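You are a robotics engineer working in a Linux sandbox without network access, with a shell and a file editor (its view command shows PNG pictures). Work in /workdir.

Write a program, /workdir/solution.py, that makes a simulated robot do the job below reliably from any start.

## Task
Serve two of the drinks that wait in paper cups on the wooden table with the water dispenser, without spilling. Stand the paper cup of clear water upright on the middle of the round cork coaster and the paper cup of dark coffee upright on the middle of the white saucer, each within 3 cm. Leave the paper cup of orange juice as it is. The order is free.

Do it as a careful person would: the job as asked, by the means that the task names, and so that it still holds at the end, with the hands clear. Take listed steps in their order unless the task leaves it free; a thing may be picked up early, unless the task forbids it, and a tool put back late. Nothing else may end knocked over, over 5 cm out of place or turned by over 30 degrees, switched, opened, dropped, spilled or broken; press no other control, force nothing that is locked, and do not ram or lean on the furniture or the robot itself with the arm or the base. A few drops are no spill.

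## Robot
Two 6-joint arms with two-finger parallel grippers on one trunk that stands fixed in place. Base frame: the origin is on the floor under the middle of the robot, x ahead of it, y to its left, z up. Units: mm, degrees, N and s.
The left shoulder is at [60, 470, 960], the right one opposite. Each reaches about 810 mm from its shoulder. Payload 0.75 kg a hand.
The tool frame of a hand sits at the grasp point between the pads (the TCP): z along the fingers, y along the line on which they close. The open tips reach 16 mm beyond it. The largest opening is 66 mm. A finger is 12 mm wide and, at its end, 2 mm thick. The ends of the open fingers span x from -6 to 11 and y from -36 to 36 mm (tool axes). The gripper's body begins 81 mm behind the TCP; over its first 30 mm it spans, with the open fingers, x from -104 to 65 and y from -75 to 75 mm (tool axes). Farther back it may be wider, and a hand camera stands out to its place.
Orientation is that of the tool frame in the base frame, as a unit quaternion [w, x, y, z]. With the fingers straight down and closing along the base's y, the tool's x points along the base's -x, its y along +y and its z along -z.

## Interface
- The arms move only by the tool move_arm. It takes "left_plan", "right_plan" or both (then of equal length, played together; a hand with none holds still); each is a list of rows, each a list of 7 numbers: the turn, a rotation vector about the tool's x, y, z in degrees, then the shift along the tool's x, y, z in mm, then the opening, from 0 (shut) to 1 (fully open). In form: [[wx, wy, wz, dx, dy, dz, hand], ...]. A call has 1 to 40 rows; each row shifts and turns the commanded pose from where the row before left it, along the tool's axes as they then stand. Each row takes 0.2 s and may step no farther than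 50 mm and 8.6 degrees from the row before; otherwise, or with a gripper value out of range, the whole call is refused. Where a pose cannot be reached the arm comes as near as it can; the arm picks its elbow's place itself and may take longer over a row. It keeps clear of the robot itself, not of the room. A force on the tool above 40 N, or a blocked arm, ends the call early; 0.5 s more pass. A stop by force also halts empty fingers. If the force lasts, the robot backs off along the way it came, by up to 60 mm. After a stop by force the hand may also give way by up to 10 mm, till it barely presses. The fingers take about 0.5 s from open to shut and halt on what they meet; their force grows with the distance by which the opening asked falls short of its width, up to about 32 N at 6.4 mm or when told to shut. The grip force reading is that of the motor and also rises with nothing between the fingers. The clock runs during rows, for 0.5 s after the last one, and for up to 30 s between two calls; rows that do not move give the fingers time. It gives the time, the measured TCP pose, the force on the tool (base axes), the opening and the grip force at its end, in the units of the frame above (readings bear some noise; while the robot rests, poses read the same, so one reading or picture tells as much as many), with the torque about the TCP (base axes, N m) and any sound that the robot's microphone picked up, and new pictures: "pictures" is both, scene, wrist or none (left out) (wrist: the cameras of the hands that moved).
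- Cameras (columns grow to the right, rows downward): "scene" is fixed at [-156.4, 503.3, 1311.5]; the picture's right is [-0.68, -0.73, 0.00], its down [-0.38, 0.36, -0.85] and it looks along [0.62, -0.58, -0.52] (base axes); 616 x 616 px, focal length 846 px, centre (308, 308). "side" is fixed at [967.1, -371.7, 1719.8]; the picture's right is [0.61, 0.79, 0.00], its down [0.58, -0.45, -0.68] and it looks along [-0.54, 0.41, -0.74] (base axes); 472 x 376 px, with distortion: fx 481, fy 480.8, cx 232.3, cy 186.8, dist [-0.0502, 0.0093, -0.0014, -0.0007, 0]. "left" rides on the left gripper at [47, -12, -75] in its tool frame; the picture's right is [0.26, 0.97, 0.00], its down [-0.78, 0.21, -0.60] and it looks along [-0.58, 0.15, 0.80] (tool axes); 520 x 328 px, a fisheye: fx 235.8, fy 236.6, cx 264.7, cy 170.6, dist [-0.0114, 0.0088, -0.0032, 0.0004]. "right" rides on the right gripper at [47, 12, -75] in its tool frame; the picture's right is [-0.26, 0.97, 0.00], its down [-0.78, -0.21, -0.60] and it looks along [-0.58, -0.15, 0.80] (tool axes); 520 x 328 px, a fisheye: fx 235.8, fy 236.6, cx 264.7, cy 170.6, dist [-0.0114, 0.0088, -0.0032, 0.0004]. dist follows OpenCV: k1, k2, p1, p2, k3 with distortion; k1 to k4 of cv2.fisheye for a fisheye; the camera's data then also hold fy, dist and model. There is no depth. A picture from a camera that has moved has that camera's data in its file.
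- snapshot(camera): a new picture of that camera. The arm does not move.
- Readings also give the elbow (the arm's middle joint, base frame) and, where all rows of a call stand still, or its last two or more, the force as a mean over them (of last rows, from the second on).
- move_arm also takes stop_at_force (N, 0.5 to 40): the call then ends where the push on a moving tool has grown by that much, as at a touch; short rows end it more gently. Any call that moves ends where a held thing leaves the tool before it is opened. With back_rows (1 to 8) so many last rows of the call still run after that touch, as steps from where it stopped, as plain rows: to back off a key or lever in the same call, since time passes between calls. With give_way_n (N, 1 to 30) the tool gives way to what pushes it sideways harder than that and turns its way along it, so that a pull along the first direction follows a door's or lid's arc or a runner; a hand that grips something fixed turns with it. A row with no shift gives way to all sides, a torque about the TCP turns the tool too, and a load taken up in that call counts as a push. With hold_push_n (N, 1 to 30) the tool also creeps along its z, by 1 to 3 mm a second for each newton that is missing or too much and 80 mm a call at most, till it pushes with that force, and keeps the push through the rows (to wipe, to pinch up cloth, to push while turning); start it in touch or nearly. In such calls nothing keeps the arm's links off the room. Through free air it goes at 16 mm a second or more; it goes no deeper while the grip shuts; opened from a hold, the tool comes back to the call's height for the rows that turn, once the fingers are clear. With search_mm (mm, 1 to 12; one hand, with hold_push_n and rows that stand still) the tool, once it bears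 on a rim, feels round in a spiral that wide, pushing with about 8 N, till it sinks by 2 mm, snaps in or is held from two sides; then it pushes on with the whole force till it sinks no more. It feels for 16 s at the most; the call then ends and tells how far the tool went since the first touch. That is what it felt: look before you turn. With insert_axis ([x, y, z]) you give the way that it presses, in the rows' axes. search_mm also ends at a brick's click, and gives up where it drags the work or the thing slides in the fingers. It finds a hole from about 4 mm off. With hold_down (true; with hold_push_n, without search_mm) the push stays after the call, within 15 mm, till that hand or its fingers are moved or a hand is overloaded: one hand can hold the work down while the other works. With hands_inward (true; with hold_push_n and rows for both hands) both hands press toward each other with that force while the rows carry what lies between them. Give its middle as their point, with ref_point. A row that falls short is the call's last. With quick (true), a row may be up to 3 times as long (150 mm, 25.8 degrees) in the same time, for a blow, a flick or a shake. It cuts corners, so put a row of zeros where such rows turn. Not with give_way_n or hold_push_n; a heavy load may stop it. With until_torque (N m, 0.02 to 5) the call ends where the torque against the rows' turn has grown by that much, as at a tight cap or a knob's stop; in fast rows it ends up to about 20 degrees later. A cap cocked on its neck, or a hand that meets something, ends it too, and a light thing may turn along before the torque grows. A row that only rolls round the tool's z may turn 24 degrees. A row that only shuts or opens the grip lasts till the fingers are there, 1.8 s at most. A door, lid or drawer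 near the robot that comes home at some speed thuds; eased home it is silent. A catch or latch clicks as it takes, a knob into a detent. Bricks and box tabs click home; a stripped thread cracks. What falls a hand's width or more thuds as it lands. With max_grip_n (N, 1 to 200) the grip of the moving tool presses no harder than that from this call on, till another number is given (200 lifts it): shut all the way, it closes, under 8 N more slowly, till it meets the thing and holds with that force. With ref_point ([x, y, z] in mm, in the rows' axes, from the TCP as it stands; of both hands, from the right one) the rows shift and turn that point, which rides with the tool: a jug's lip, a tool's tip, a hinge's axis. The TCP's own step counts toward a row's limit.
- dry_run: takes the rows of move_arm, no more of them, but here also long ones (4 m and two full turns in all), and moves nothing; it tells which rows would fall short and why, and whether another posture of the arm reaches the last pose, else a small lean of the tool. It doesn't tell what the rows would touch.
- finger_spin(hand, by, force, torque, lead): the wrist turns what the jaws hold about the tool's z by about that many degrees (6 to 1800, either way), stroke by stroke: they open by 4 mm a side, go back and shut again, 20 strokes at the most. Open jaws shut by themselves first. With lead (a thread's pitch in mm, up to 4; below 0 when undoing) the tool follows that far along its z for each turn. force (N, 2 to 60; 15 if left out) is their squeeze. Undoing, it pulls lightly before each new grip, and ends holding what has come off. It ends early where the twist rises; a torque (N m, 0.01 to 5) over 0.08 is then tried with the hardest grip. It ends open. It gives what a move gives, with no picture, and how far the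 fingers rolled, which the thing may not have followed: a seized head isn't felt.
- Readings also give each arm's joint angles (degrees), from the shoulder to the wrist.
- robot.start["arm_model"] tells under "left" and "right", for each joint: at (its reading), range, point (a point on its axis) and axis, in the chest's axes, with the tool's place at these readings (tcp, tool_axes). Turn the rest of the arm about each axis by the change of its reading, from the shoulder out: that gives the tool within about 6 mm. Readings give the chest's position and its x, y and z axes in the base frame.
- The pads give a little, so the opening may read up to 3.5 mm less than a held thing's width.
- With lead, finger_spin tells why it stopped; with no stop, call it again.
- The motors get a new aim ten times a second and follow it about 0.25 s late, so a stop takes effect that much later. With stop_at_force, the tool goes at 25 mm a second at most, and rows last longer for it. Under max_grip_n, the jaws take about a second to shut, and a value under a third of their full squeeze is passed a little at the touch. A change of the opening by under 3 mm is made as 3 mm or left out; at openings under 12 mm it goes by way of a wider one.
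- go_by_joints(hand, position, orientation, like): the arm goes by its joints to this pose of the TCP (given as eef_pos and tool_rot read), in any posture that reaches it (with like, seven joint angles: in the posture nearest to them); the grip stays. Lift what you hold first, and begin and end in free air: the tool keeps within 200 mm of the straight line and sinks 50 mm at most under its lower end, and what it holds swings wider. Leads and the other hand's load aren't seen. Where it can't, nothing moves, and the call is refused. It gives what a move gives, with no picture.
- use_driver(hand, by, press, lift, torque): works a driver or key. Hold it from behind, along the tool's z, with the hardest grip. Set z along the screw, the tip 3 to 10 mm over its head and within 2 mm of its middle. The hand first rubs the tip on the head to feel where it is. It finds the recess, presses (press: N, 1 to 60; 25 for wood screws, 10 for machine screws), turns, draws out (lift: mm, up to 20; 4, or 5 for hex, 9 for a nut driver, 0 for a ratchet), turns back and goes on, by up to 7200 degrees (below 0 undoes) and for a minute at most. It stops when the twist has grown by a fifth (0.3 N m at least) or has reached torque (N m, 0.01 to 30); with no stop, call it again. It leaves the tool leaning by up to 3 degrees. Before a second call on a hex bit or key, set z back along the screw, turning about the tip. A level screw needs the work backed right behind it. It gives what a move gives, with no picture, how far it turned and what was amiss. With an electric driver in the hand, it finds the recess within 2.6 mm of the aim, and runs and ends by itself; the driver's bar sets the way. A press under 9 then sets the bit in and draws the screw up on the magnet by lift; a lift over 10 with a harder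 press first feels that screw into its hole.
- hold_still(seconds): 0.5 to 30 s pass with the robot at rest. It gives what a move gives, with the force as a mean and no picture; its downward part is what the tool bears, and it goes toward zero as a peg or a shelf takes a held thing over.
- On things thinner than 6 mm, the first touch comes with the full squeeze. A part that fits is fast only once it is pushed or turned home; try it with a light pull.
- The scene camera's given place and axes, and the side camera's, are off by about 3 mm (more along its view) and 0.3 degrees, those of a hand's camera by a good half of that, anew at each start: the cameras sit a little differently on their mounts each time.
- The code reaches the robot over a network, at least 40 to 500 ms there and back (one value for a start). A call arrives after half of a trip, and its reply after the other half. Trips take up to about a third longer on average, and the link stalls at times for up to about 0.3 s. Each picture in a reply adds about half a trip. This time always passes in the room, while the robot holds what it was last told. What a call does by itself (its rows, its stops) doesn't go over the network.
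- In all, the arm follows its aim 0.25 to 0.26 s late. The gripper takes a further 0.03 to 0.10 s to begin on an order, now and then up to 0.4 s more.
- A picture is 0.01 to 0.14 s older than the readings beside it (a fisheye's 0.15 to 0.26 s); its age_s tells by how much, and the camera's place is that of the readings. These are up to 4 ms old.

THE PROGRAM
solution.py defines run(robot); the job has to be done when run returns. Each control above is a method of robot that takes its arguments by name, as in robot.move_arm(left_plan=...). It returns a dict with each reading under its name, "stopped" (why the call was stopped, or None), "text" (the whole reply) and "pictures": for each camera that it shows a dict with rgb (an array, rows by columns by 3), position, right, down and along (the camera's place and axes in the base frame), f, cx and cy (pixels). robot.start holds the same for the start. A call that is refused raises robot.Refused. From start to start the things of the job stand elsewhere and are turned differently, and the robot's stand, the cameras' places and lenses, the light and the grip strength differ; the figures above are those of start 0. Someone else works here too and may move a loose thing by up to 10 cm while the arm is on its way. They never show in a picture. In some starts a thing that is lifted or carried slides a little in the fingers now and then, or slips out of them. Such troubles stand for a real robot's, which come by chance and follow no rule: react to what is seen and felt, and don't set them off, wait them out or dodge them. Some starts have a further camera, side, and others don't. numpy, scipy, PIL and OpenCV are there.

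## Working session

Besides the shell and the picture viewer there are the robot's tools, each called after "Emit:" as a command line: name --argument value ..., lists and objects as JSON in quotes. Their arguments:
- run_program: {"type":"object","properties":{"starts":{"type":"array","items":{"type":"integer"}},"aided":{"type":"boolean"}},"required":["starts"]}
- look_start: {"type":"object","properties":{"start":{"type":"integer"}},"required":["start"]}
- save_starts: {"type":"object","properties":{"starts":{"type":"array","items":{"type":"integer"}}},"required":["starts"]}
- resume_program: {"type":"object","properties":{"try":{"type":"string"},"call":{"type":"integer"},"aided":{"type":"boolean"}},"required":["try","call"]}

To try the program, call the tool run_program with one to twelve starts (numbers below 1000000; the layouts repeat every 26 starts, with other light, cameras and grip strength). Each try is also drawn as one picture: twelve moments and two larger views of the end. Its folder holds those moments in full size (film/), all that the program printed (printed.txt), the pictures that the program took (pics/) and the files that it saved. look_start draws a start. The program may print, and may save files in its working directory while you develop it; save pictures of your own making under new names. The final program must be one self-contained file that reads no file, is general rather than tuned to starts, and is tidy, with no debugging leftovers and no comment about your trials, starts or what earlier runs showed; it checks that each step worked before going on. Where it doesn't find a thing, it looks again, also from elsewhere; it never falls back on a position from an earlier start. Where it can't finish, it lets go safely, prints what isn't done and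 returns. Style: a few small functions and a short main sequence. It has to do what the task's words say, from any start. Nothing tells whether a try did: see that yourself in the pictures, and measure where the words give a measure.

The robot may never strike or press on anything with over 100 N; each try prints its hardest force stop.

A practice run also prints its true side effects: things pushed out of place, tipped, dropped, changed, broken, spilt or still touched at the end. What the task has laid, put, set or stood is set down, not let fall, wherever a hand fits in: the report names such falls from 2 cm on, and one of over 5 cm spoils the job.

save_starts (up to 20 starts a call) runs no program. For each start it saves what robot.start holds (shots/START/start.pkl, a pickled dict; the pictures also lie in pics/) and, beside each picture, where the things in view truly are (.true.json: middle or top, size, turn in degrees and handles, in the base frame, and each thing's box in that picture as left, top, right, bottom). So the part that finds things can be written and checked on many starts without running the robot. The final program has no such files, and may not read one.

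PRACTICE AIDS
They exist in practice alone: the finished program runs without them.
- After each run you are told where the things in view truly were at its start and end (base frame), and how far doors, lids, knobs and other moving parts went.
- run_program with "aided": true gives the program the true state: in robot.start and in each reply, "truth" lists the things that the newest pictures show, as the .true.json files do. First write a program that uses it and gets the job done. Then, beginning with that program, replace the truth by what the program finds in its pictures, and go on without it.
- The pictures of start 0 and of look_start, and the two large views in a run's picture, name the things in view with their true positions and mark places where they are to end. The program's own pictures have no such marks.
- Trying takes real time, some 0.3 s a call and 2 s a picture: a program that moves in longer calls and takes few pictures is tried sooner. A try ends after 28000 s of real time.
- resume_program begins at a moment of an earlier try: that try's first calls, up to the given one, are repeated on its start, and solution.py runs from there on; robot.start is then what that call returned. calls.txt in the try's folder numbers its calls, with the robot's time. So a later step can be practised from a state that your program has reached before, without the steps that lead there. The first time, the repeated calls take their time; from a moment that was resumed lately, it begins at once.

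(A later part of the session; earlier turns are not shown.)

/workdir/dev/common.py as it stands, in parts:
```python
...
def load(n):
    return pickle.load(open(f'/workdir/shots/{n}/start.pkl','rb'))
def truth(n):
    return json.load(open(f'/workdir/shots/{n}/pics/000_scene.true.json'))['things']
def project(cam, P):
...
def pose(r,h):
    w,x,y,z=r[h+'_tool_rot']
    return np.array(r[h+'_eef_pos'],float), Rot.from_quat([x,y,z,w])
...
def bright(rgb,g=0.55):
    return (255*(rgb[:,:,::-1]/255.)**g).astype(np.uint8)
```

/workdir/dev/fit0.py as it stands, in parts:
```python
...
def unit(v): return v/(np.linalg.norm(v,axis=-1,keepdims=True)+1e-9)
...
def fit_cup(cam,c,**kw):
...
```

View /workdir/view/a.png

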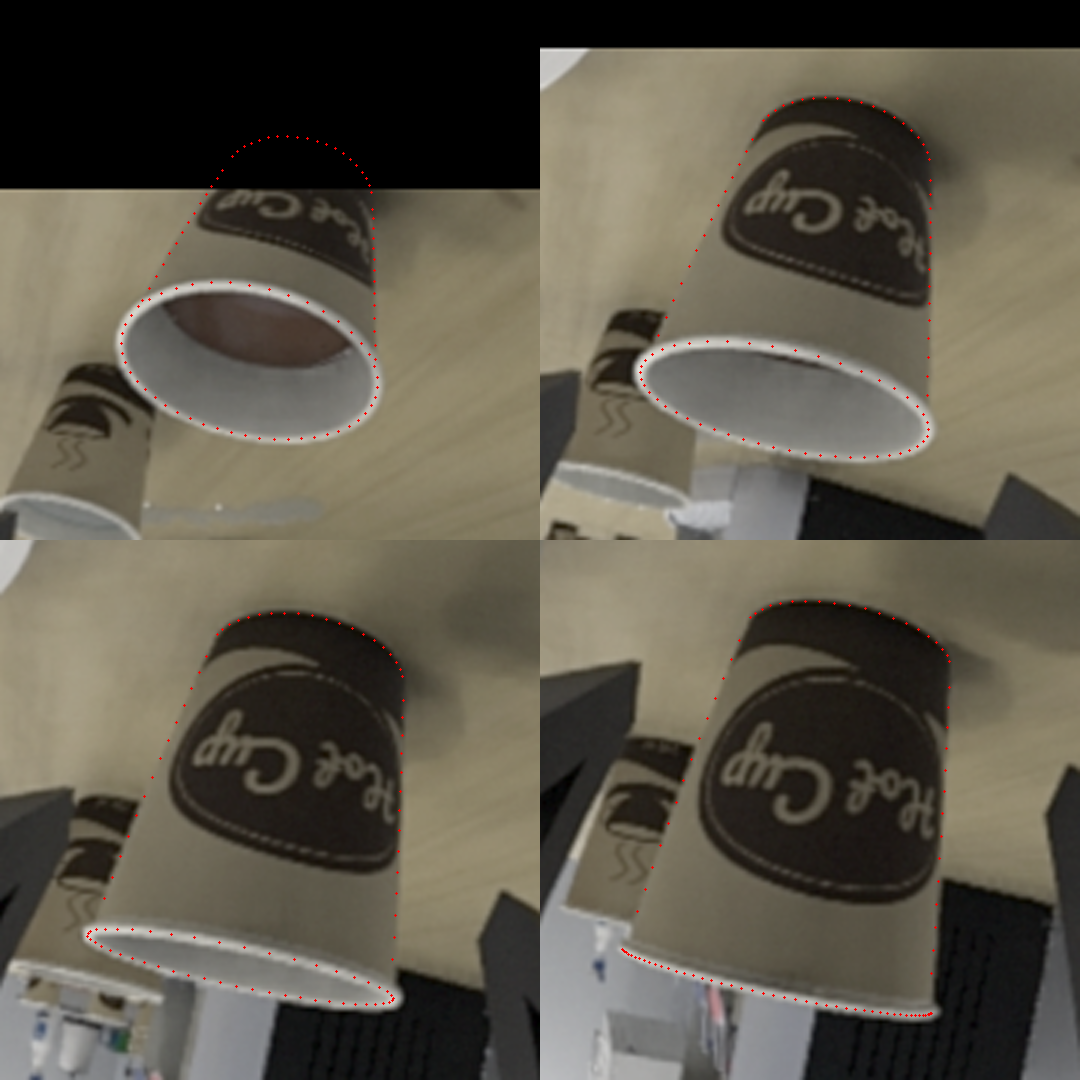

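```bash
cd /workdir; cat > dev/exp.py <<'E'
from fit0 import *
np.set_printoptions(suppress=True, precision=1, linewidth=150)
LOG=[]
def tool(head,pitch):
    a,b=np.radians(head),np.radians(pitch)
    z=np.array([np.cos(a)*np.cos(b),np.sin(a)*np.cos(b),-np.sin(b)]); y=np.array([-np.sin(a),np.cos(a),0])
    return Rot.from_matrix(np.stack([np.cross(y,z),y,z],1))
class Arm:
    def __init__(s,robot,h):
        s.robot,s.h=robot,h; s.p,s.R=pose(robot.start,h); s.g=1; s.q,s.Q=s.p,s.R
    def go(s,p,R=None,g=None,step=20,turn=6,still=0,smooth=False,**kw):
        p=np.array(p,float); R=s.R if R is None else R
        if g is not None: s.g=g
        rv=(s.R.inv()*R).as_rotvec(degrees=True)
        n=int(max(1,np.ceil(np.linalg.norm(p-s.p)/step),np.ceil(np.linalg.norm(rv)/turn)))
        if smooth: n=min(38,int(n*1.6)+2); t=np.diff(0.5-0.5*np.cos(np.linspace(0,np.pi,n+1)))
        else: t=np.ones(n)/n
        rows=[]; Rc=s.R
        for k in t:
            rows.append([*(rv*k),*Rc.inv().apply((p-s.p)*k),s.g]); Rc=Rc*Rot.from_rotvec(rv*k,degrees=True)
        rows+=[[0,0,0,0,0,0,s.g]]*still
        r=s.robot.move_arm(**{s.h+'_plan':[[float(v) for v in x] for x in rows]},**kw)
        s.p,s.R=p,R
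        s.q,s.Q=pose(r,s.h); s.r=r
        print('cmd',p,'err',s.q-p,'rot',(s.Q*R.inv()).as_rotvec(degrees=True),'F',r[s.h+'_contact_force'],'open',r[s.h+'_opening'],r[s.h+'_finger_force'],r['stopped'],r['time'],[v for k,v in r.items() if 'sound' in k or 'hear' in k])
        r['cmd']=(p,R.as_quat()); LOG.append(r)
        return r
    def settle(s,p,tol=1.5,**kw):
        for i in range(4):
            if np.abs(s.q-p).max()<tol: break
            s.go(s.p+p-s.q,step=8)
    def look(s,c):
        r=s.robot.snapshot(camera=s.h); LOG.append(r)
        f,a,sc,p=fit_cup(r['pictures'][s.h],c)
        m=f+40*a
        print('  cup mid',m,'tilt',np.degrees(a[:2]),'score %.2f'%sc,'in tool',s.Q.inv().apply(m-s.q),'truth',[(t['centre'],t['tilt']) for t in r['truth'] if t['name']=='paper cup' and np.hypot(*(np.array(t['centre'][:2])-m[:2]))<40])
        return f,a
def serve(robot,A,c,goal,H=35,pitch=45,grip=8,back=70):
    sh=np.array([60,470 if A.h=='left' else -470])
    d=c-sh; head=np.degrees(np.arctan2(d[1],d[0])); d=np.r_[d/np.linalg.norm(d),0]
    R=tool(head,pitch); C=np.r_[c,750]
    A.go(C-back*d+[0,0,170],R,g=1)
    A.go(C-back*d+[0,0,105],still=1)
    f,a=A.look(c)
    G=f+H*a
    A.go(G-back*d); A.settle(G-back*d)
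    f,a=A.look(c); G=f+H*a
    A.settle(G-back*d,1)
    A.go(A.p+35*d,step=8); A.settle(G-(back-35)*d,1)
    f,a=A.look(c); G=f+H*a
    A.go(A.p+G-A.q,step=6); A.settle(G)
    A.look(c)
    A.go(A.p,g=0,max_grip_n=grip,still=3,pictures='scene')
    A.look(c)
    z0=A.q[2]
    A.go(A.p+[0,0,45],step=6,smooth=True,pictures='scene')
    A.look(c)
    d2=goal[:2]-sh; R2=tool(np.degrees(np.arctan2(d2[1],d2[0])),pitch)
    A.go(np.r_[goal[:2],A.p[2]],R2,step=12,turn=3,smooth=True,pictures='scene')
    A.look(goal)
    A.settle(np.r_[goal[:2],z0+22],3)
    for i in range(9):
        A.go(A.p-[0,0,4],still=2)
    A.look(goal)
    A.go(A.p,g=1,still=2,pictures='scene')
    A.look(goal)
    d2=np.r_[unit(d2),0]
    A.go(A.p-60*d2+[0,0,15],step=8)
    A.go(A.p+[0,0,120],pictures='scene')
    A.look(goal)
E
cat > solution.py <<'E'
import sys; sys.path.append('/workdir/dev')
from exp import *
def run(robot):
    T=[t for t in robot.start['truth'] if t['name']=='paper cup']
    g={t['name']:np.array(t['top']) for t in robot.start['truth'] if 'top' in t}
    try:
        serve(robot,Arm(robot,'left'),np.array(T[1]['centre'][:2]),g['saucer'])
    finally:
        pickle.dump(LOG,open('log.pkl','wb'))
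E
```

```text
(no output)
```

Emit:
run_program --starts '[0]' --aided true

```text
start 0: the program ran to its end; ended at 51 s after 40 calls; force stops 0; side effects: none; picture: runs/004_start0/film.png
truly, at the start (base frame, mm): paper cup middle [543.0, 78.0, 790.0], turned -113.0 degrees; coaster top [471.0, -14.0, 756.0], turned 127.0 degrees; paper cup middle [441.0, 211.0, 790.0], turned 52.0 degrees; saucer top [302.0, 151.0, 756.0], turned -45.0 degrees; paper cup middle [556.0, 448.0, 790.0], turned -45.0 degrees; coaster middle [471.0, -14.0, 753.0], turned 127.0 degrees; saucer middle [302.0, 151.0, 760.0], turned -45.0 degrees
truly, at the end (base frame, mm): paper cup middle [543.0, 78.0, 790.0], turned -113.0 degrees; coaster top [471.0, -14.0, 756.0], turned 127.0 degrees; paper cup middle [293.0, 156.0, 796.0], turned 23.0 degrees; saucer top [298.0, 153.0, 756.0], turned -51.0 degrees; saucer middle [298.0, 153.0, 760.0], turned -51.0 degrees; coaster middle [471.0, -14.0, 753.0], turned 127.0 degrees; paper cup middle [556.0, 448.0, 790.0], turned -45.0 degrees
truly, parts that move: hot tap lever turns from 0 (shut) to 13 (open) degrees: -0 at the start, -0 to -0 on the way, -0 at the end
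 4.4 None 20.2 []
  cup mid [445.9 207.9 788.6] tilt [ 1.1 -1.3] score 1.16 in tool [-4.9  1.6 -1.7] truth [([439.0, 209.0, 790.0], 0)]
cmd [438.8 209.  823.3] err [ 0.1  2.4 -9.5] rot [0.8 0.4 0.2] F [9.6, -4.6, -11.6] open 46.0 4.9 None 24.2 []
  cup mid [460.6 198.9 801.4] tilt [ 1.8 -2.1] score 1.49 in tool [-9.3  1.7 26.3] truth [([435.0, 212.0, 822.0], 1)]
cmd [302.  151.  823.3] err [ 2.8  3.5 -8.6] rot [1.2 0.4 0.4] F [8.9, -8.9, -10.7] open 46.0 5.6 None 29.8 []
  cup mid [321.8 136.1 802.4] tilt [ 1.6 -2.7] score 1.51 in tool [-9.5  2.2 26.2] truth [([301.0, 155.0, 823.0], 1)]
cmd [299.2 147.5 814.5] err [3.6 1.6 2.2] rot [ 0.1 -0.4  0.3] F [1.6, 1.2, 6.5] open 46.0 5.0 None 31.4 []
cmd [298.4 149.4 803.7] err [ 3.9 -0.3  4.2] rot [-0.1 -0.7  0.4] F [3.0, -2.9, 5.6] open 46.0 4.8 None 32.5 []
cmd [298.4 149.4 799.7] err [3.4 0.1 3.4] rot [ 0.2 -0.6  0.3] F [0.4, -1.8, 5.2] open 46.0 4.9 None 33.7 []
cmd [298.4 149.4 795.7] err [2.7 0.2 3.6] rot [ 0.  -0.7  0.1] F [1.7, -4.7, 7.0] open 46.0 5.2 None 34.9 []
cmd [298.4 149.4 791.7] err [2.5 0.9 3. ] rot [ 0.1 -0.6  0.3] F [1.5, 0.1, 6.0] open 46.0 5.1 None 36.2 []
cmd [298.4 149.4 787.7] err [2.1 1.6 2.2] rot [ 0.2 -0.5  0.3] F [-2.0, 1.4, 6.1] open 46.0 5.3 None 37.4 []
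cmd [298.4 149.4 783.7] err [2.4 1.1 4.1] rot [ 0.1 -0.7  0.3] F [-5.4, 5.2, 10.1] open 46.0 5.3 None 38.6 []
cmd [298.4 149.4 779.7] err [2.7 1.2 4.6] rot [-0.1 -0.7  0.2] F [-4.9, 6.0, 9.9] open 46.0 5.0 None 39.9 []
cmd [298.4 149.4 775.7] err [2.8 0.9 4.7] rot [-0.2 -1.   0.3] F [-4.3, 6.7, 11.4] open 44.6 4.8 None 41.1 []
cmd [298.4 149.4 771.7] err [2.7 1.  4.3] rot [-0.1 -0.9  0.1] F [-4.3, 4.5, 11.2] open 43.1 5.8 None 42.9 []
cmd [298.4 149.4 767.7] err [3.1 0.6 4.9] rot [-0.2 -1.1  0.2] F [-4.2, 6.1, 11.6] open 42.8 5.1 None 44.1 []
  cup mid [313.7 136.7 786.3] tilt [ 0.3 -1.3] score 1.39 in tool [-22.4   1.8   3.4] truth [([297.0, 152.0, 796.0], 0)]
cmd [298.4 149.4 767.7] err [3.6 0.7 5. ] rot [-0.1 -1.2  0.3] F [0.5, 2.2, 1.0] open 65.7 0.1 None 46.9 []
  cup mid [300.9 149.6 796.3] tilt [-1.6  1.6] score 1.29 in tool [-16.8  -0.9 -16.7] truth [([297.0, 152.0, 796.0], 0)]
cmd [262.1 197.2 782.7] err [ 23.5 -27.   -9.8] rot [ 0.2 -0.3 -0.3] F [4.5, -9.6, -6.9] open 65.7 0.2 None 49.1 []
cmd [262.1 197.2 902.7] err [ 18.  -21.4 -18.2] rot [ 1.5  0.1 -0.3] F [-2.2, -0.2, -10.7] open 65.7 0.0 None 51.0 []
  cup mid [296.6 152.2 794.9] tilt [ 0.4 -0.8] score 1.65 in tool [41.2 -2.2 84.6] truth [([293.0, 156.0, 796.0], 0)]
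```

```bash
cd /workdir; head -20 runs/004_start0/printed.txt; python3 - <<'E'
import cv2,glob,numpy as np
f=sorted(glob.glob('runs/004_start0/pics/*left.png'))[3:]
ims=[(255*(cv2.imread(x)/255)**0.7).astype(np.uint8) for x in f]; print([x[-12:] for x in f])
while len(ims)%3: ims.append(ims[0]*0)
cv2.imwrite('view/a.png',np.vstack([np.hstack(ims[i:i+3]) for i in range(0,len(ims),3)]))
f=sorted(glob.glob('runs/004_start0/pics/*scene.png'))[1:]
ims=[(255*(cv2.imread(x)[180:,:400]/255)**0.6).astype(np.uint8) for x in f]
cv2.imwrite('view/b.png',np.hstack(ims[:4]))
E
```

```text
cmd [383.1 250.4 920. ] err [2.3 0.6 0.5] rot [0.1 0.1 0.4] F [6.2, -3.9, 1.5] open 65.9 0.0 None 2.6 []
cmd [383.1 250.4 855. ] err [ 4.1 -1.4  6. ] rot [-0.3 -0.8  0.2] F [4.7, -0.8, 7.1] open 65.9 0.1 None 4.3 []
  cup mid [444.6 209.1 787.2] tilt [ 0.8 -1.3] score 2.03 in tool [  4.2  -1.3 101.6] truth [([441.0, 211.0, 790.0], 0)]
cmd [386.6 248.5 782.2] err [0.1 1.3 2.4] rot [ 0.4 -0.1  0.1] F [-7.6, 6.1, 7.1] open 65.9 0.0 None 6.3 []
cmd [386.6 247.3 779.8] err [0.  1.  2.8] rot [ 0.3 -0.2  0.1] F [-5.2, 6.1, 8.3] open 65.9 0.0 None 7.1 []
  cup mid [444.2 208.  788.3] tilt [ 0.6 -1.4] score 1.92 in tool [-53.7  -1.   45.7] truth [([441.0, 211.0, 790.0], 0)]
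cmd [415.5 227.6 779.8] err [-1.2  0.4  2. ] rot [ 0.  -0.4  0.1] F [-9.2, 6.3, 5.8] open 65.9 0.0 None 9.3 []
cmd [416.5 227.4 781.3] err [-2.1  1.   0. ] rot [ 0.2 -0.2  0.1] F [-9.4, 6.9, 2.7] open 65.9 0.1 None 10.2 []
cmd [417.3 226.9 783.3] err [-2.8  1.7 -2.7] rot [0.4 0.1 0.1] F [-7.5, 4.6, -0.1] open 65.9 0.0 None 11.0 []
cmd [418.  226.1 786. ] err [-2.4  2.4 -5.6] rot [0.6 0.4 0. ] F [-6.7, 3.1, -4.7] open 65.9 0.1 None 11.8 []
cmd [417.6 225.4 789. ] err [-2.6  4.  -9.6] rot [0.9 0.9 0.2] F [-0.8, 1.9, -11.3] open 65.9 0.1 None 12.7 []
  cup mid [443.9 208.9 789.2] tilt [-0. -1.] score 1.70 in tool [-32.4  -0.8  17.5] truth [([441.0, 211.0, 790.0], 0)]
cmd [446.6 205.  793.7] err [0.1 2.6 3.2] rot [ 0.1 -0.4  0.3] F [-9.0, 8.7, 4.9] open 65.9 0.1 None 15.0 []
cmd [443.8 206.4 781. ] err [2.  1.5 4.2] rot [ 0.2 -0.3  0.1] F [-3.5, 3.2, 6.8] open 65.9 0.0 None 16.1 []
cmd [441.9 207.4 780. ] err [ 5.1 -0.   5.9] rot [-0.1 -0.7  0.1] F [5.0, 0.1, 5.1] open 65.9 0.2 None 16.9 []
cmd [438.8 209.  778.3] err [ 5.5 -0.8  6.1] rot [-0.1 -0.7  0.3] F [5.3, -1.5, 6.2] open 65.9 0.0 None 17.7 []
  cup mid [444.9 209.7 788.8] tilt [-1.4  0.3] score 1.39 in tool [-2.9  1.6 -3.3] truth [([441.0, 211.0, 790.0], 0)]
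cmd [438.8 209.  778.3] err [ 4.4 -1.2  5.6] rot [-0.2 -0.9 -0.1] F [1.8, -1.9, 6.2] open 50.5 4.4 None 20.2 []
  cup mid [445.9 207.9 788.6] tilt [ 1.1 -1.3] score 1.16 in tool [-4.9  1.6 -1.7] truth [([439.0, 209.0, 790.0], 0)]
cmd [438.8 209.  823.3] err [ 0.1  2.4 -9.5] rot [0.8 0.4 0.2] F [9.6, -4.6, -11.6] open 46.0 4.9 None 24.2 []
['014_left.png', '020_left.png', '022_left.png', '024_left.png', '026_left.png', '040_left.png', '042_left.png', '045_left.png']
```

View /workdir/view/a.png

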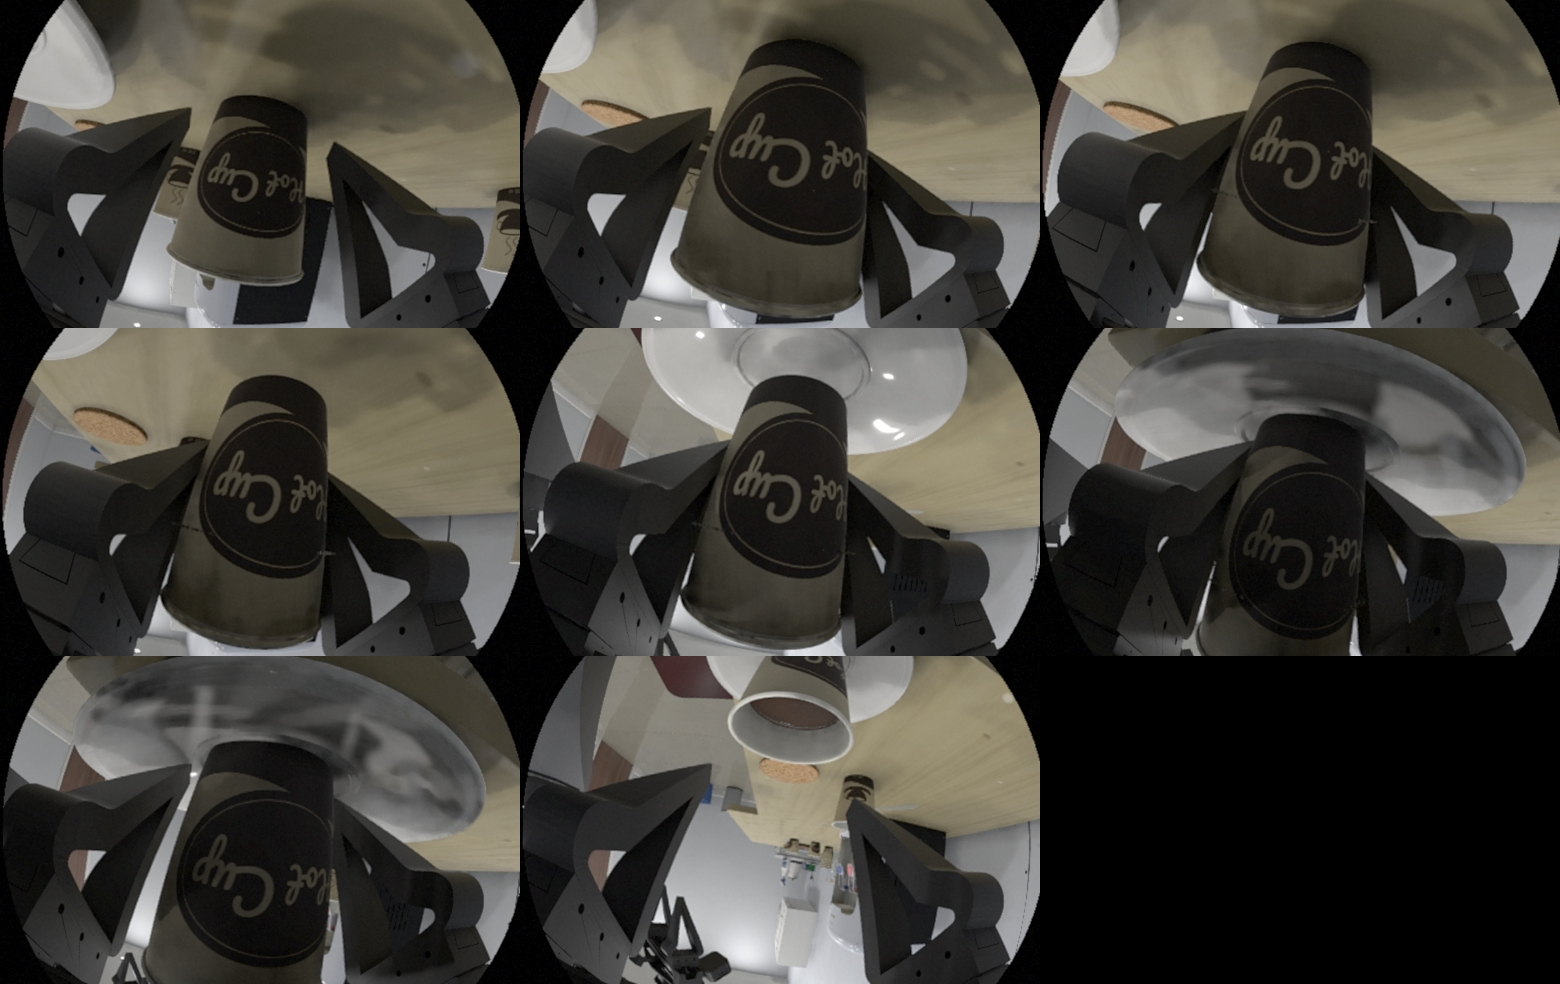

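View /workdir/view/b.png

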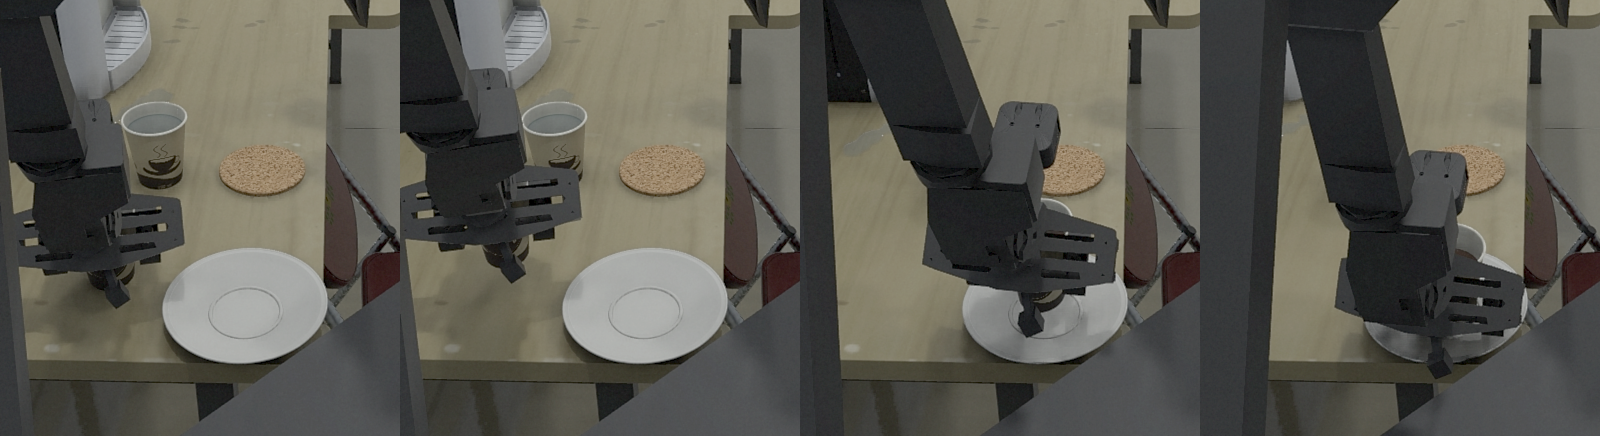

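```bash
cd /workdir; python3 - <<'E'
import pickle
L=pickle.load(open('runs/004_start0/log.pkl','rb'))
for r in L[-5:-1]:
    if 'time' in r: print(r['left_joint angles'],r['left_eef_pos'],r['left_elbow'])
print(L[-3]['text'])
E
cat > solution.py <<'E'
import sys; sys.path.append('/workdir/dev')
from exp import *
def dry(robot,A,p,R):
    rv=(A.R.inv()*R).as_rotvec(degrees=True)
    r=robot.dry_run(**{A.h+'_plan':[[*map(float,rv),*map(float,A.R.inv().apply(np.array(p)-A.p)),1]]})
    return r['text']
def run(robot):
    A=Arm(robot,'left')
    A.go([420,220,930],tool(-35,45))
    import time
    for az in (-60,-53,-45,-35):
      for pitch in (35,45,55):
        for dh in (0,20,-20):
          out=[]
          for rad in (420,390,360,330):
            p=[60+rad*np.cos(np.radians(az)),470+rad*np.sin(np.radians(az)),785]
            out.append(dry(robot,A,p,tool(az+dh,pitch)))
          print(az,pitch,dh,out)
E
```

```text
[53.6, 26.1, 0.0, 139.9, 2.7, -31.8, -2.2] [302.0, 150.1, 772.7] [170.1, 320.9, 1203.0]
[53.3, 24.3, 0.0, 144.9, 0.9, -34.2, -0.8] [285.6, 170.2, 772.9] [166.1, 327.1, 1209.0]
[53.8, -3.4, 0.0, 144.7, 10.7, -5.2, -10.8] [280.1, 175.8, 884.5] [85.0, 436.0, 1263.0]
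time: 49.1
left_eef_pos: [285.6, 170.2, 772.9]
left_tool_rot: [0.344, 0.414, 0.826, -0.168]
left_contact_force: [4.5, -9.6, -6.9]
left_wrist_torque: [0.3, 0.22, 0.13]
left_opening: 65.7
left_finger_force: 0.2
left_joint angles: [53.3, 24.3, 0.0, 144.9, 0.9, -34.2, -0.8]
left_elbow: [166.1, 327.1, 1209.0]
left hand out of reach, approached as far as the arm can: row 5 (row 5: the arm would meet the robot's body; short by 8.0 mm and 0.0 degrees)
right_eef_pos: [345.9, -71.2, 986.5]
right_tool_rot: [-0.003, -0.002, 1.0, -0.006]
right_contact_force: [0.0, -0.1, 0.0]
right_wrist_torque: [-0.04, -0.01, 0.01]
right_opening: 65.9
right_finger_force: 0.0
right_joint angles: [54.4, 28.1, 0.0, 63.9, -0.1, 88.8, 54.1]
right_elbow: [173.2, -312.0, 1197.1]
left joints allow a turn about the tool's z of: [0.0, -120.0]
chest position: [-0.1, 0.2, 959.8]
chest axes: [[1.0, 0.0, 0.0], [0.0, 1.0, 0.0], [0.0, 0.0, 1.0]]
```

Emit:
run_program --starts '[0]'

```text
start 0: the program ran to its end; ended at 23 s after 145 calls; force stops 0; side effects: none; picture: runs/005_start0/film.png
truly, at the start (base frame, mm): paper cup middle [543.0, 78.0, 790.0], turned -113.0 degrees; coaster top [471.0, -14.0, 756.0], turned 127.0 degrees; paper cup middle [441.0, 211.0, 790.0], turned 52.0 degrees; saucer top [302.0, 151.0, 756.0], turned -45.0 degrees; paper cup middle [556.0, 448.0, 790.0], turned -45.0 degrees; coaster middle [471.0, -14.0, 753.0], turned 127.0 degrees; saucer middle [302.0, 151.0, 760.0], turned -45.0 degrees
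truly, at the end (base frame, mm): paper cup middle [543.0, 78.0, 790.0], turned -113.0 degrees; coaster top [471.0, -14.0, 756.0], turned 127.0 degrees; paper cup middle [441.0, 211.0, 790.0], turned 52.0 degrees; saucer top [302.0, 151.0, 756.0], turned -45.0 degrees; saucer middle [302.0, 151.0, 760.0], turned -45.0 degrees; coaster middle [471.0, -14.0, 753.0], turned 127.0 degrees; paper cup middle [556.0, 448.0, 790.0], turned -45.0 degrees
2.0 degrees; another posture of the arm reaches the last pose)", "left hand would fall short: row 1 (row 1: the arm can't take that pose from this posture; short by 141.0 mm and 21.0 degrees; another posture of the arm reaches the last pose)", "left hand would fall short: row 1 (row 1: the arm can't take that pose from this posture; short by 152.0 mm and 21.0 degrees; another posture of the arm reaches the last pose)", "left hand would fall short: row 1 (row 1: the arm can't take that pose from this posture; short by 167.0 mm and 21.0 degrees; another posture of the arm reaches the last pose)"]
-35 45 0 ['every row is in reach', 'every row is in reach', 'every row is in reach', 'every row is in reach']
-35 45 20 ["left hand would fall short: row 1 (row 1: the arm can't take that pose from this posture; short by 129.0 mm and 17.0 degrees; another posture of the arm reaches the last pose)", "left hand would fall short: row 1 (row 1: the arm can't take that pose from this posture; short by 130.0 mm and 17.0 degrees; another posture of the arm reaches the last pose)", "left hand would fall short: row 1 (row 1: the arm can't take that pose from this posture; short by 149.0 mm and 18.0 degrees; another posture of the arm reaches the last pose)", "left hand would fall short: row 1 (row 1: the arm can't take that pose from this posture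; short by 164.0 mm and 18.0 degrees; another posture of the arm reaches the last pose)"]
-35 45 -20 ["left hand would fall short: row 1 (row 1: the arm can't take that pose from this posture; short by 129.0 mm and 17.0 degrees; another posture of the arm reaches the last pose)", "left hand would fall short: row 1 (row 1: the arm can't take that pose from this posture; short by 130.0 mm and 17.0 degrees; another posture of the arm reaches the last pose)", "left hand would fall short: row 1 (row 1: the arm can't take that pose from this posture; short by 149.0 mm and 18.0 degrees; another posture of the arm reaches the last pose)", "left hand would fall short: row 1 (row 1: the arm can't take that pose from this posture; short by 164.0 mm and 18.0 degrees; another posture of the arm reaches the last pose)"]
-35 55 0 ['every row is in reach', 'every row is in reach', 'every row is in reach', 'every row is in reach']
-35 55 20 ['every row is in reach', 'every row is in reach', 'every row is in reach', 'every row is in reach']
-35 55 -20 ['every row is in reach', 'every row is in reach', 'every row is in reach', 'every row is in reach']
```

```bash
cd /workdir; python3 - <<'E'
import re
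for l in open('runs/005_start0/printed.txt'):
    m=re.match(r'(\S+ \S+ \S+) (\[.*\])',l)
    if not m or l.startswith('cmd'): continue
    o=[]
    for t in eval(m.group(2)):
        o.append('ok' if 'every' in t else ('BODY' if 'body' in t else 'post' if 'posture;' in t else t[30:70])+' '+re.search(r'short by (\S+)',t).group(1))
    print(m.group(1),o)
E
```

```text
-60 35 0 ['BODY 17.0', 'BODY 29.0', 'post 214.0', 'post 219.0']
-60 35 20 ['post 220.0', 'post 219.0', 'post 221.0', 'post 227.0']
-60 35 -20 ['post 214.0', 'post 213.0', 'post 224.0', 'post 230.0']
-60 45 0 ['BODY 6.0', 'BODY 15.0', 'post 202.0', 'post 207.0']
-60 45 20 ['BODY 6.0', 'post 207.0', 'post 211.0', 'post 216.0']
-60 45 -20 ['ok', 'BODY 9.0', 'BODY 16.0', 'BODY 31.0']
-60 55 0 ['post 143.0', 'ok', 'BODY 20.0', 'post 180.0']
-60 55 20 ['ok', 'BODY 17.0', 'BODY 31.0', 'BODY 40.0']
-60 55 -20 ['ok', 'ok', 'BODY 8.0', 'BODY 30.0']
-53 35 0 ['ok', 'ok', 'BODY 12.0', 'post 194.0']
-53 35 20 ['post 184.0', 'post 186.0', 'post 192.0', 'post 201.0']
-53 35 -20 ['post 186.0', 'post 187.0', 'post 193.0', 'post 202.0']
-53 45 0 ['ok', 'ok', 'ok', 'post 183.0']
-53 45 20 ['post 170.0', 'ok', 'post 181.0', 'post 191.0']
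-53 45 -20 ['ok', 'ok', 'ok', 'BODY 10.0']
-53 55 0 ['ok', 'ok', 'ok', 'post 152.0']
-53 55 20 ['ok', 'ok', 'ok', 'BODY 17.0']
-53 55 -20 ['ok', 'ok', 'ok', 'ok']
-45 35 0 ['ok', 'ok', 'ok', 'ok']
-45 35 20 ['post 152.0', 'post 156.0', 'post 165.0', 'post 178.0']
-45 35 -20 ['post 152.0', 'post 156.0', 'post 165.0', 'post 178.0']
-45 45 0 ['ok', 'ok', 'ok', 'ok']
-45 45 20 ['post 140.0', 'post 145.0', 'post 162.0', 'post 175.0']
-45 45 -20 ['post 141.0', 'post 145.0', 'post 162.0', 'post 176.0']
-45 55 0 ['ok', 'ok', 'ok', 'ok']
-45 55 20 ['ok', 'ok', 'ok', 'ok']
-45 55 -20 ['ok', 'ok', 'ok', 'ok']
-35 35 0 ['ok', 'ok', 'ok', 'ok']
-35 35 20 ['post 140.0', 'post 141.0', 'post 152.0', 'post 167.0']
-35 35 -20 ['post 140.0', 'post 141.0', 'post 152.0', 'post 167.0']
-35 45 0 ['ok', 'ok', 'ok', 'ok']
-35 45 20 ['post 129.0', 'post 130.0', 'post 149.0', 'post 164.0']
-35 45 -20 ['post 129.0', 'post 130.0', 'post 149.0', 'post 164.0']
-35 55 0 ['ok', 'ok', 'ok', 'ok']
-35 55 20 ['ok', 'ok', 'ok', 'ok']
-35 55 -20 ['ok', 'ok', 'ok', 'ok']
```

```bash
cd /workdir/dev; python3 - <<'E'
from common import *
np.set_printoptions(suppress=True,precision=0,linewidth=150)
def ray(cam,uv): 
    d=cam['along']+cam['right']*(uv[0]-cam['cx'])/cam['f']+cam['down']*(uv[1]-cam['cy'])/cam['f']; return d/np.linalg.norm(d)
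def tri(obs):
    A=np.zeros((3,3));b=np.zeros(3)
    for n,uv in obs:
        c=load(n)['pictures']['scene']; d=ray(c,uv); M=np.eye(3)-np.outer(d,d); A+=M; b+=M@c['position']
    return np.linalg.solve(A,b)
print('platform top corner',tri([(2,(390,130)),(11,(427,83)),(22,(511,89)),(21,(586,130)),(5,(567,128))]))
print('platform bottom corner',tri([(2,(390,160)),(11,(427,121)),(22,(507,125)),(21,(581,160)),(5,(560,158))]))
def on(n,uv,z=750):
    c=load(n)['pictures']['scene']; d=ray(c,uv); p=c['position']+d*(z-c['position'][2])/d[2]; return np.array([p[0],p[1],(p[0]-p[1])/2**.5,(p[0]+p[1])/2**.5])
print('s10 lever uv',(833-6)/2**.5,(833+6)/2**.5)
for k,uv in dict(fl=(213,260),fl2=(185,259),bl=(75,245),tray=(252,215),corner=(353,563),edge=(90,517)).items(): print(k,on(10,uv))
for n,uv in [(1,(330,251)),(2,(216,320)),(3,(211,304)),(7,(317,278)),(9,(310,265)),(11,(231,253)),(13,(299,257)),(21,(255,305))]:
    T=truth(n); print(n,on(n,uv),[(t['name'][:4],round((t['centre'][0]-t['centre'][1])/2**.5),round((t['centre'][0]+t['centre'][1])/2**.5)) for t in T if 'centre' in t])
S=[(2,35,8,8),(3,41,-15,13),(4,50,-40,19),(4,55,-62,22),(0,52,-92,27),(0,18,-92,28)]
ims=[]
for n,h in [(19,'right'),(14,'right'),(0,'right'),(16,'right'),(2,'left'),(18,'left')]:
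    r=load(n); cam=r['pictures']['scene']; p,R=pose(r,h); sg=1 if h=='right' else -1
    sp=[(x,s*y,z,rr) for x,y,z,rr in S for s in(-1,1)]+[(50,12*sg,-80,16),(35,12*sg,-92,12),(-78,0,-88,32),(0,0,-130,33),(0,0,-165,33),(0,0,-200,36)]
    u=project(cam,p+R.apply([0,0,-80])).astype(int); H=150; K=2
    im=np.pad(bright(cam['rgb'],0.45),((H,H),(H,H),(0,0)))[u[1]:u[1]+2*H,u[0]:u[0]+2*H]; im=cv2.resize(im,None,fx=K,fy=K)
    for x,y,z,rr in sp:
        P=p+R.apply([x,y,z]); cv2.circle(im,tuple(((project(cam,P)-u+H)*K).astype(int).tolist()),int(K*rr*cam['f']/((P-cam['position'])@cam['along'])),(0,0,255),1)
    ims.append(im)
cv2.imwrite('../view/a.png',np.vstack([np.hstack(ims[:3]),np.hstack(ims[3:])]))
E
```

```text
platform top corner [187. 587. 847.]
platform bottom corner [182. 603. 777.]
s10 lever uv 584.7773080412748 593.2625894155134
fl [774.  62. 503. 591.]
fl2 [802.  98. 498. 637.]
bl [939. 232. 500. 828.]
tray [840. -53. 631. 557.]
corner [247. 180.  47. 302.]
edge [462. 395.  47. 606.]
1 [212. 144.  48. 251.] [('pape', 385, 401), ('pape', 207, 455), ('coas', 363, 290), ('sauc', 211, 320), ('pape', 181, 710), ('hot ', 585, 544)]
2 [174.  44.  91. 154.] [('pape', 443, 362), ('pape', 231, 526), ('coas', 383, 195), ('sauc', 167, 328), ('pape', 180, 703), ('hot ', 636, 443)]
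3 [222. 142.  57. 257.] [('pape', 380, 477), ('pape', 209, 542), ('sauc', 185, 319), ('coas', 423, 330), ('pape', 130, 775)]
7 [249.  38. 149. 203.] [('pape', 452, 364), ('pape', 216, 458), ('coas', 419, 240), ('sauc', 250, 297), ('pape', 189, 660)]
9 [244. 177.  48. 298.] [('pape', 398, 499), ('pape', 240, 580), ('sauc', 177, 398), ('coas', 390, 345), ('pape', 174, 759)]
11 [206. 152.  38. 253.] [('pape', 369, 503), ('pape', 174, 561), ('sauc', 155, 377), ('coas', 469, 375), ('pape', 130, 805)]
13 [214. 135.  55. 247.] [('pape', 362, 464), ('pape', 218, 543), ('coas', 456, 343), ('sauc', 151, 351), ('pape', 130, 750), ('hot ', 585, 544)]
21 [286.  25. 185. 220.] [('pape', 449, 407), ('pape', 197, 516), ('coas', 376, 246), ('sauc', 209, 270), ('pape', 179, 660), ('hot ', 685, 493)]
```

View /workdir/view/a.png

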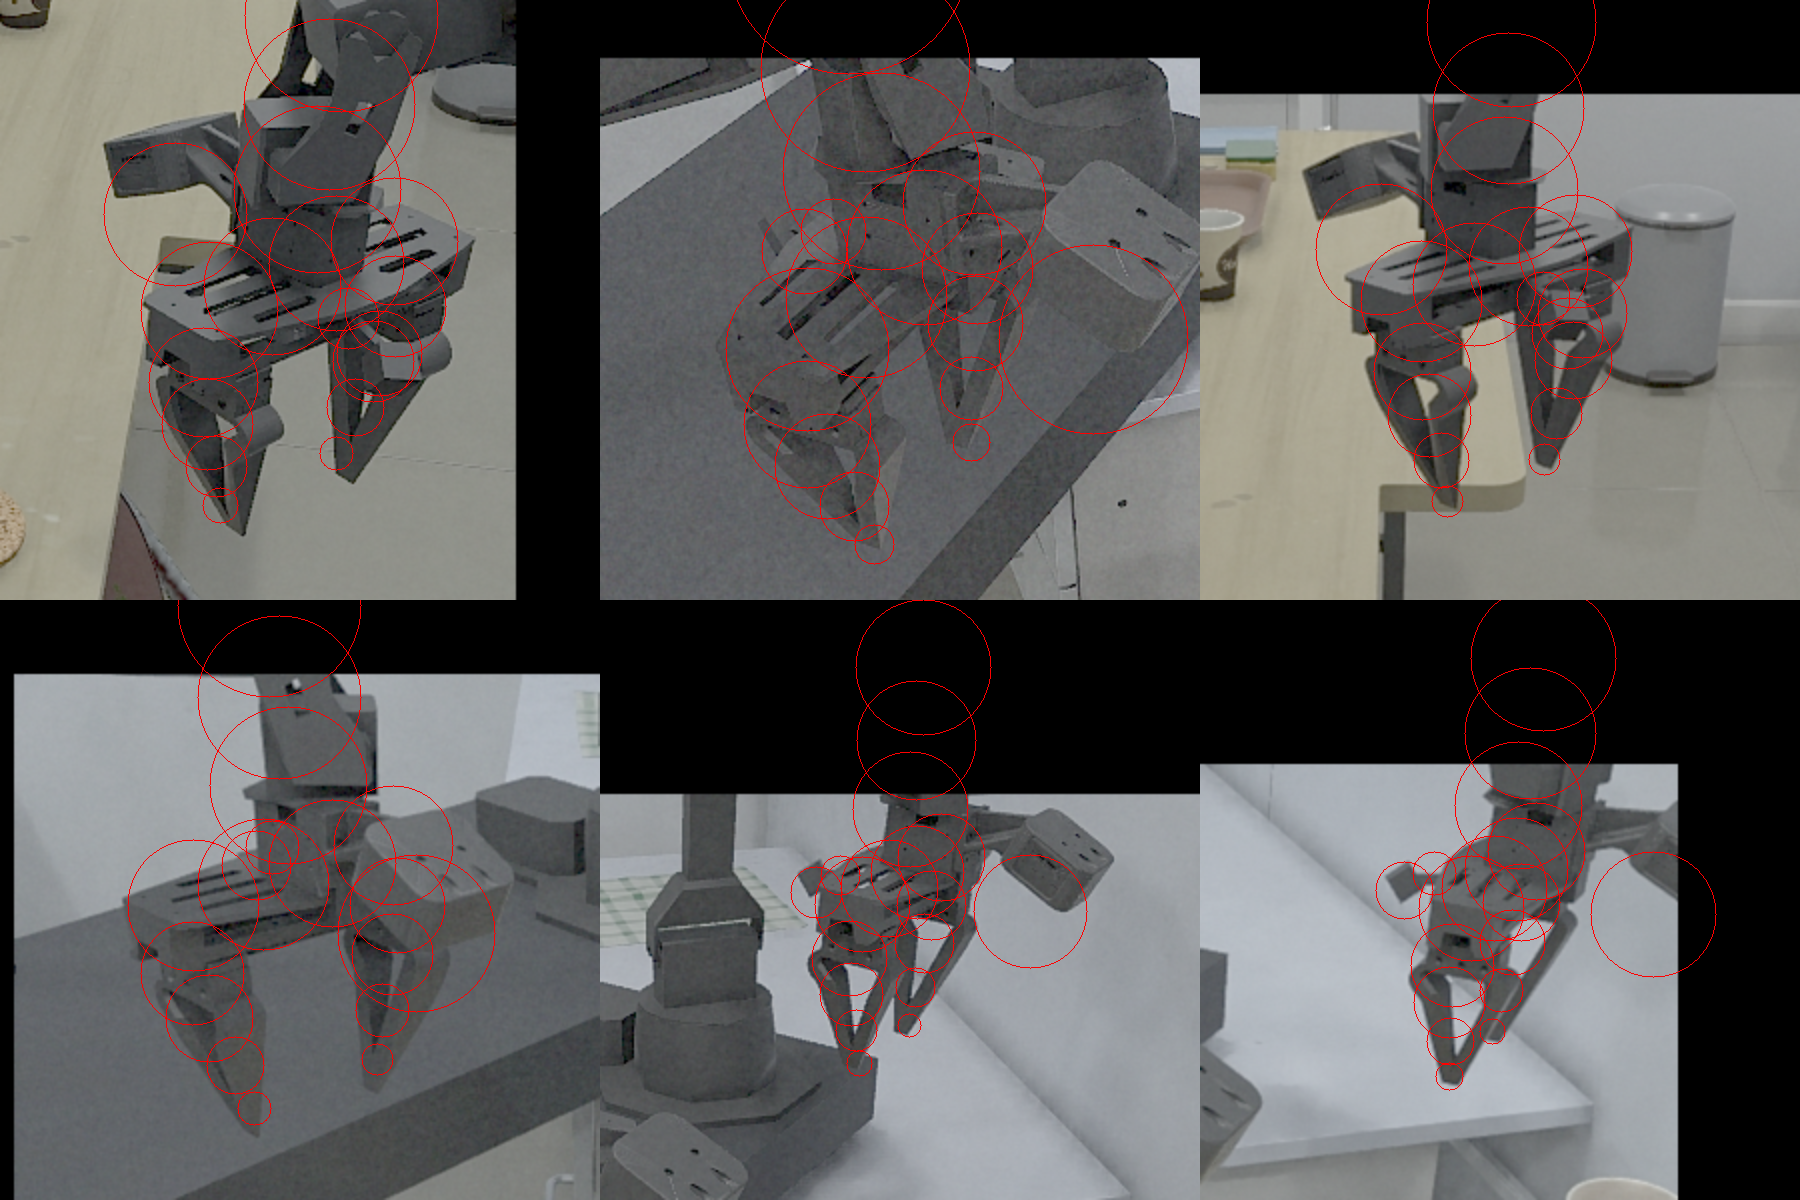

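Emit:
save_starts --starts '[100,101,102,103,104,105,106,107,108,109,110,111,112,113,114,115,116,117,118,119]'

```text
shots/100: start.pkl, pics/000_scene.true.json, pics/000_right.true.json, pics/000_left.true.json, pics/000_side.true.json
shots/101: start.pkl, pics/000_scene.true.json, pics/000_right.true.json, pics/000_left.true.json, pics/000_side.true.json
shots/102: start.pkl, pics/000_scene.true.json, pics/000_right.true.json, pics/000_left.true.json, pics/000_side.true.json
shots/103: start.pkl, pics/000_scene.true.json, pics/000_right.true.json, pics/000_left.true.json, pics/000_side.true.json
shots/104: start.pkl, pics/000_scene.true.json, pics/000_right.true.json, pics/000_left.true.json, pics/000_side.true.json
shots/105: start.pkl, pics/000_scene.true.json, pics/000_right.true.json, pics/000_left.true.json, pics/000_side.true.json
shots/106: start.pkl, pics/000_scene.true.json, pics/000_right.true.json, pics/000_left.true.json, pics/000_side.true.json
shots/107: start.pkl, pics/000_scene.true.json, pics/000_right.true.json, pics/000_left.true.json, pics/000_side.true.json
shots/108: start.pkl, pics/000_scene.true.json, pics/000_right.true.json, pics/000_left.true.json, pics/000_side.true.json
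shots/109: start.pkl, pics/000_scene.true.json, pics/000_right.true.json, pics/000_left.true.json, pics/000_side.true.json
shots/110: start.pkl, pics/000_scene.true.json, pics/000_right.true.json, pics/000_left.true.json, pics/000_side.true.json
shots/111: start.pkl, pics/000_scene.true.json, pics/000_right.true.json, pics/000_left.true.json, pics/000_side.true.json
shots/112: start.pkl, pics/000_scene.true.json, pics/000_right.true.json, pics/000_left.true.json, pics/000_side.true.json
shots/113: start.pkl, pics/000_scene.true.json, pics/000_right.true.json, pics/000_left.true.json, pics/000_side.true.json
shots/114: start.pkl, pics/000_scene.true.json, pics/000_right.true.json, pics/000_left.true.json, pics/000_side.true.json
shots/115: start.pkl, pics/000_scene.true.json, pics/000_right.true.json, pics/000_left.true.json, pics/000_side.true.json
shots/116: start.pkl, pics/000_scene.true.json, pics/000_right.true.json, pics/000_left.true.json, pics/000_side.true.json
shots/117: start.pkl, pics/000_scene.true.json, pics/000_right.true.json, pics/000_left.true.json, pics/000_side.true.json
shots/118: start.pkl, pics/000_scene.true.json, pics/000_right.true.json, pics/000_left.true.json, pics/000_side.true.json
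shots/119: start.pkl, pics/000_scene.true.json, pics/000_right.true.json, pics/000_left.true.json, pics/000_side.true.json
```

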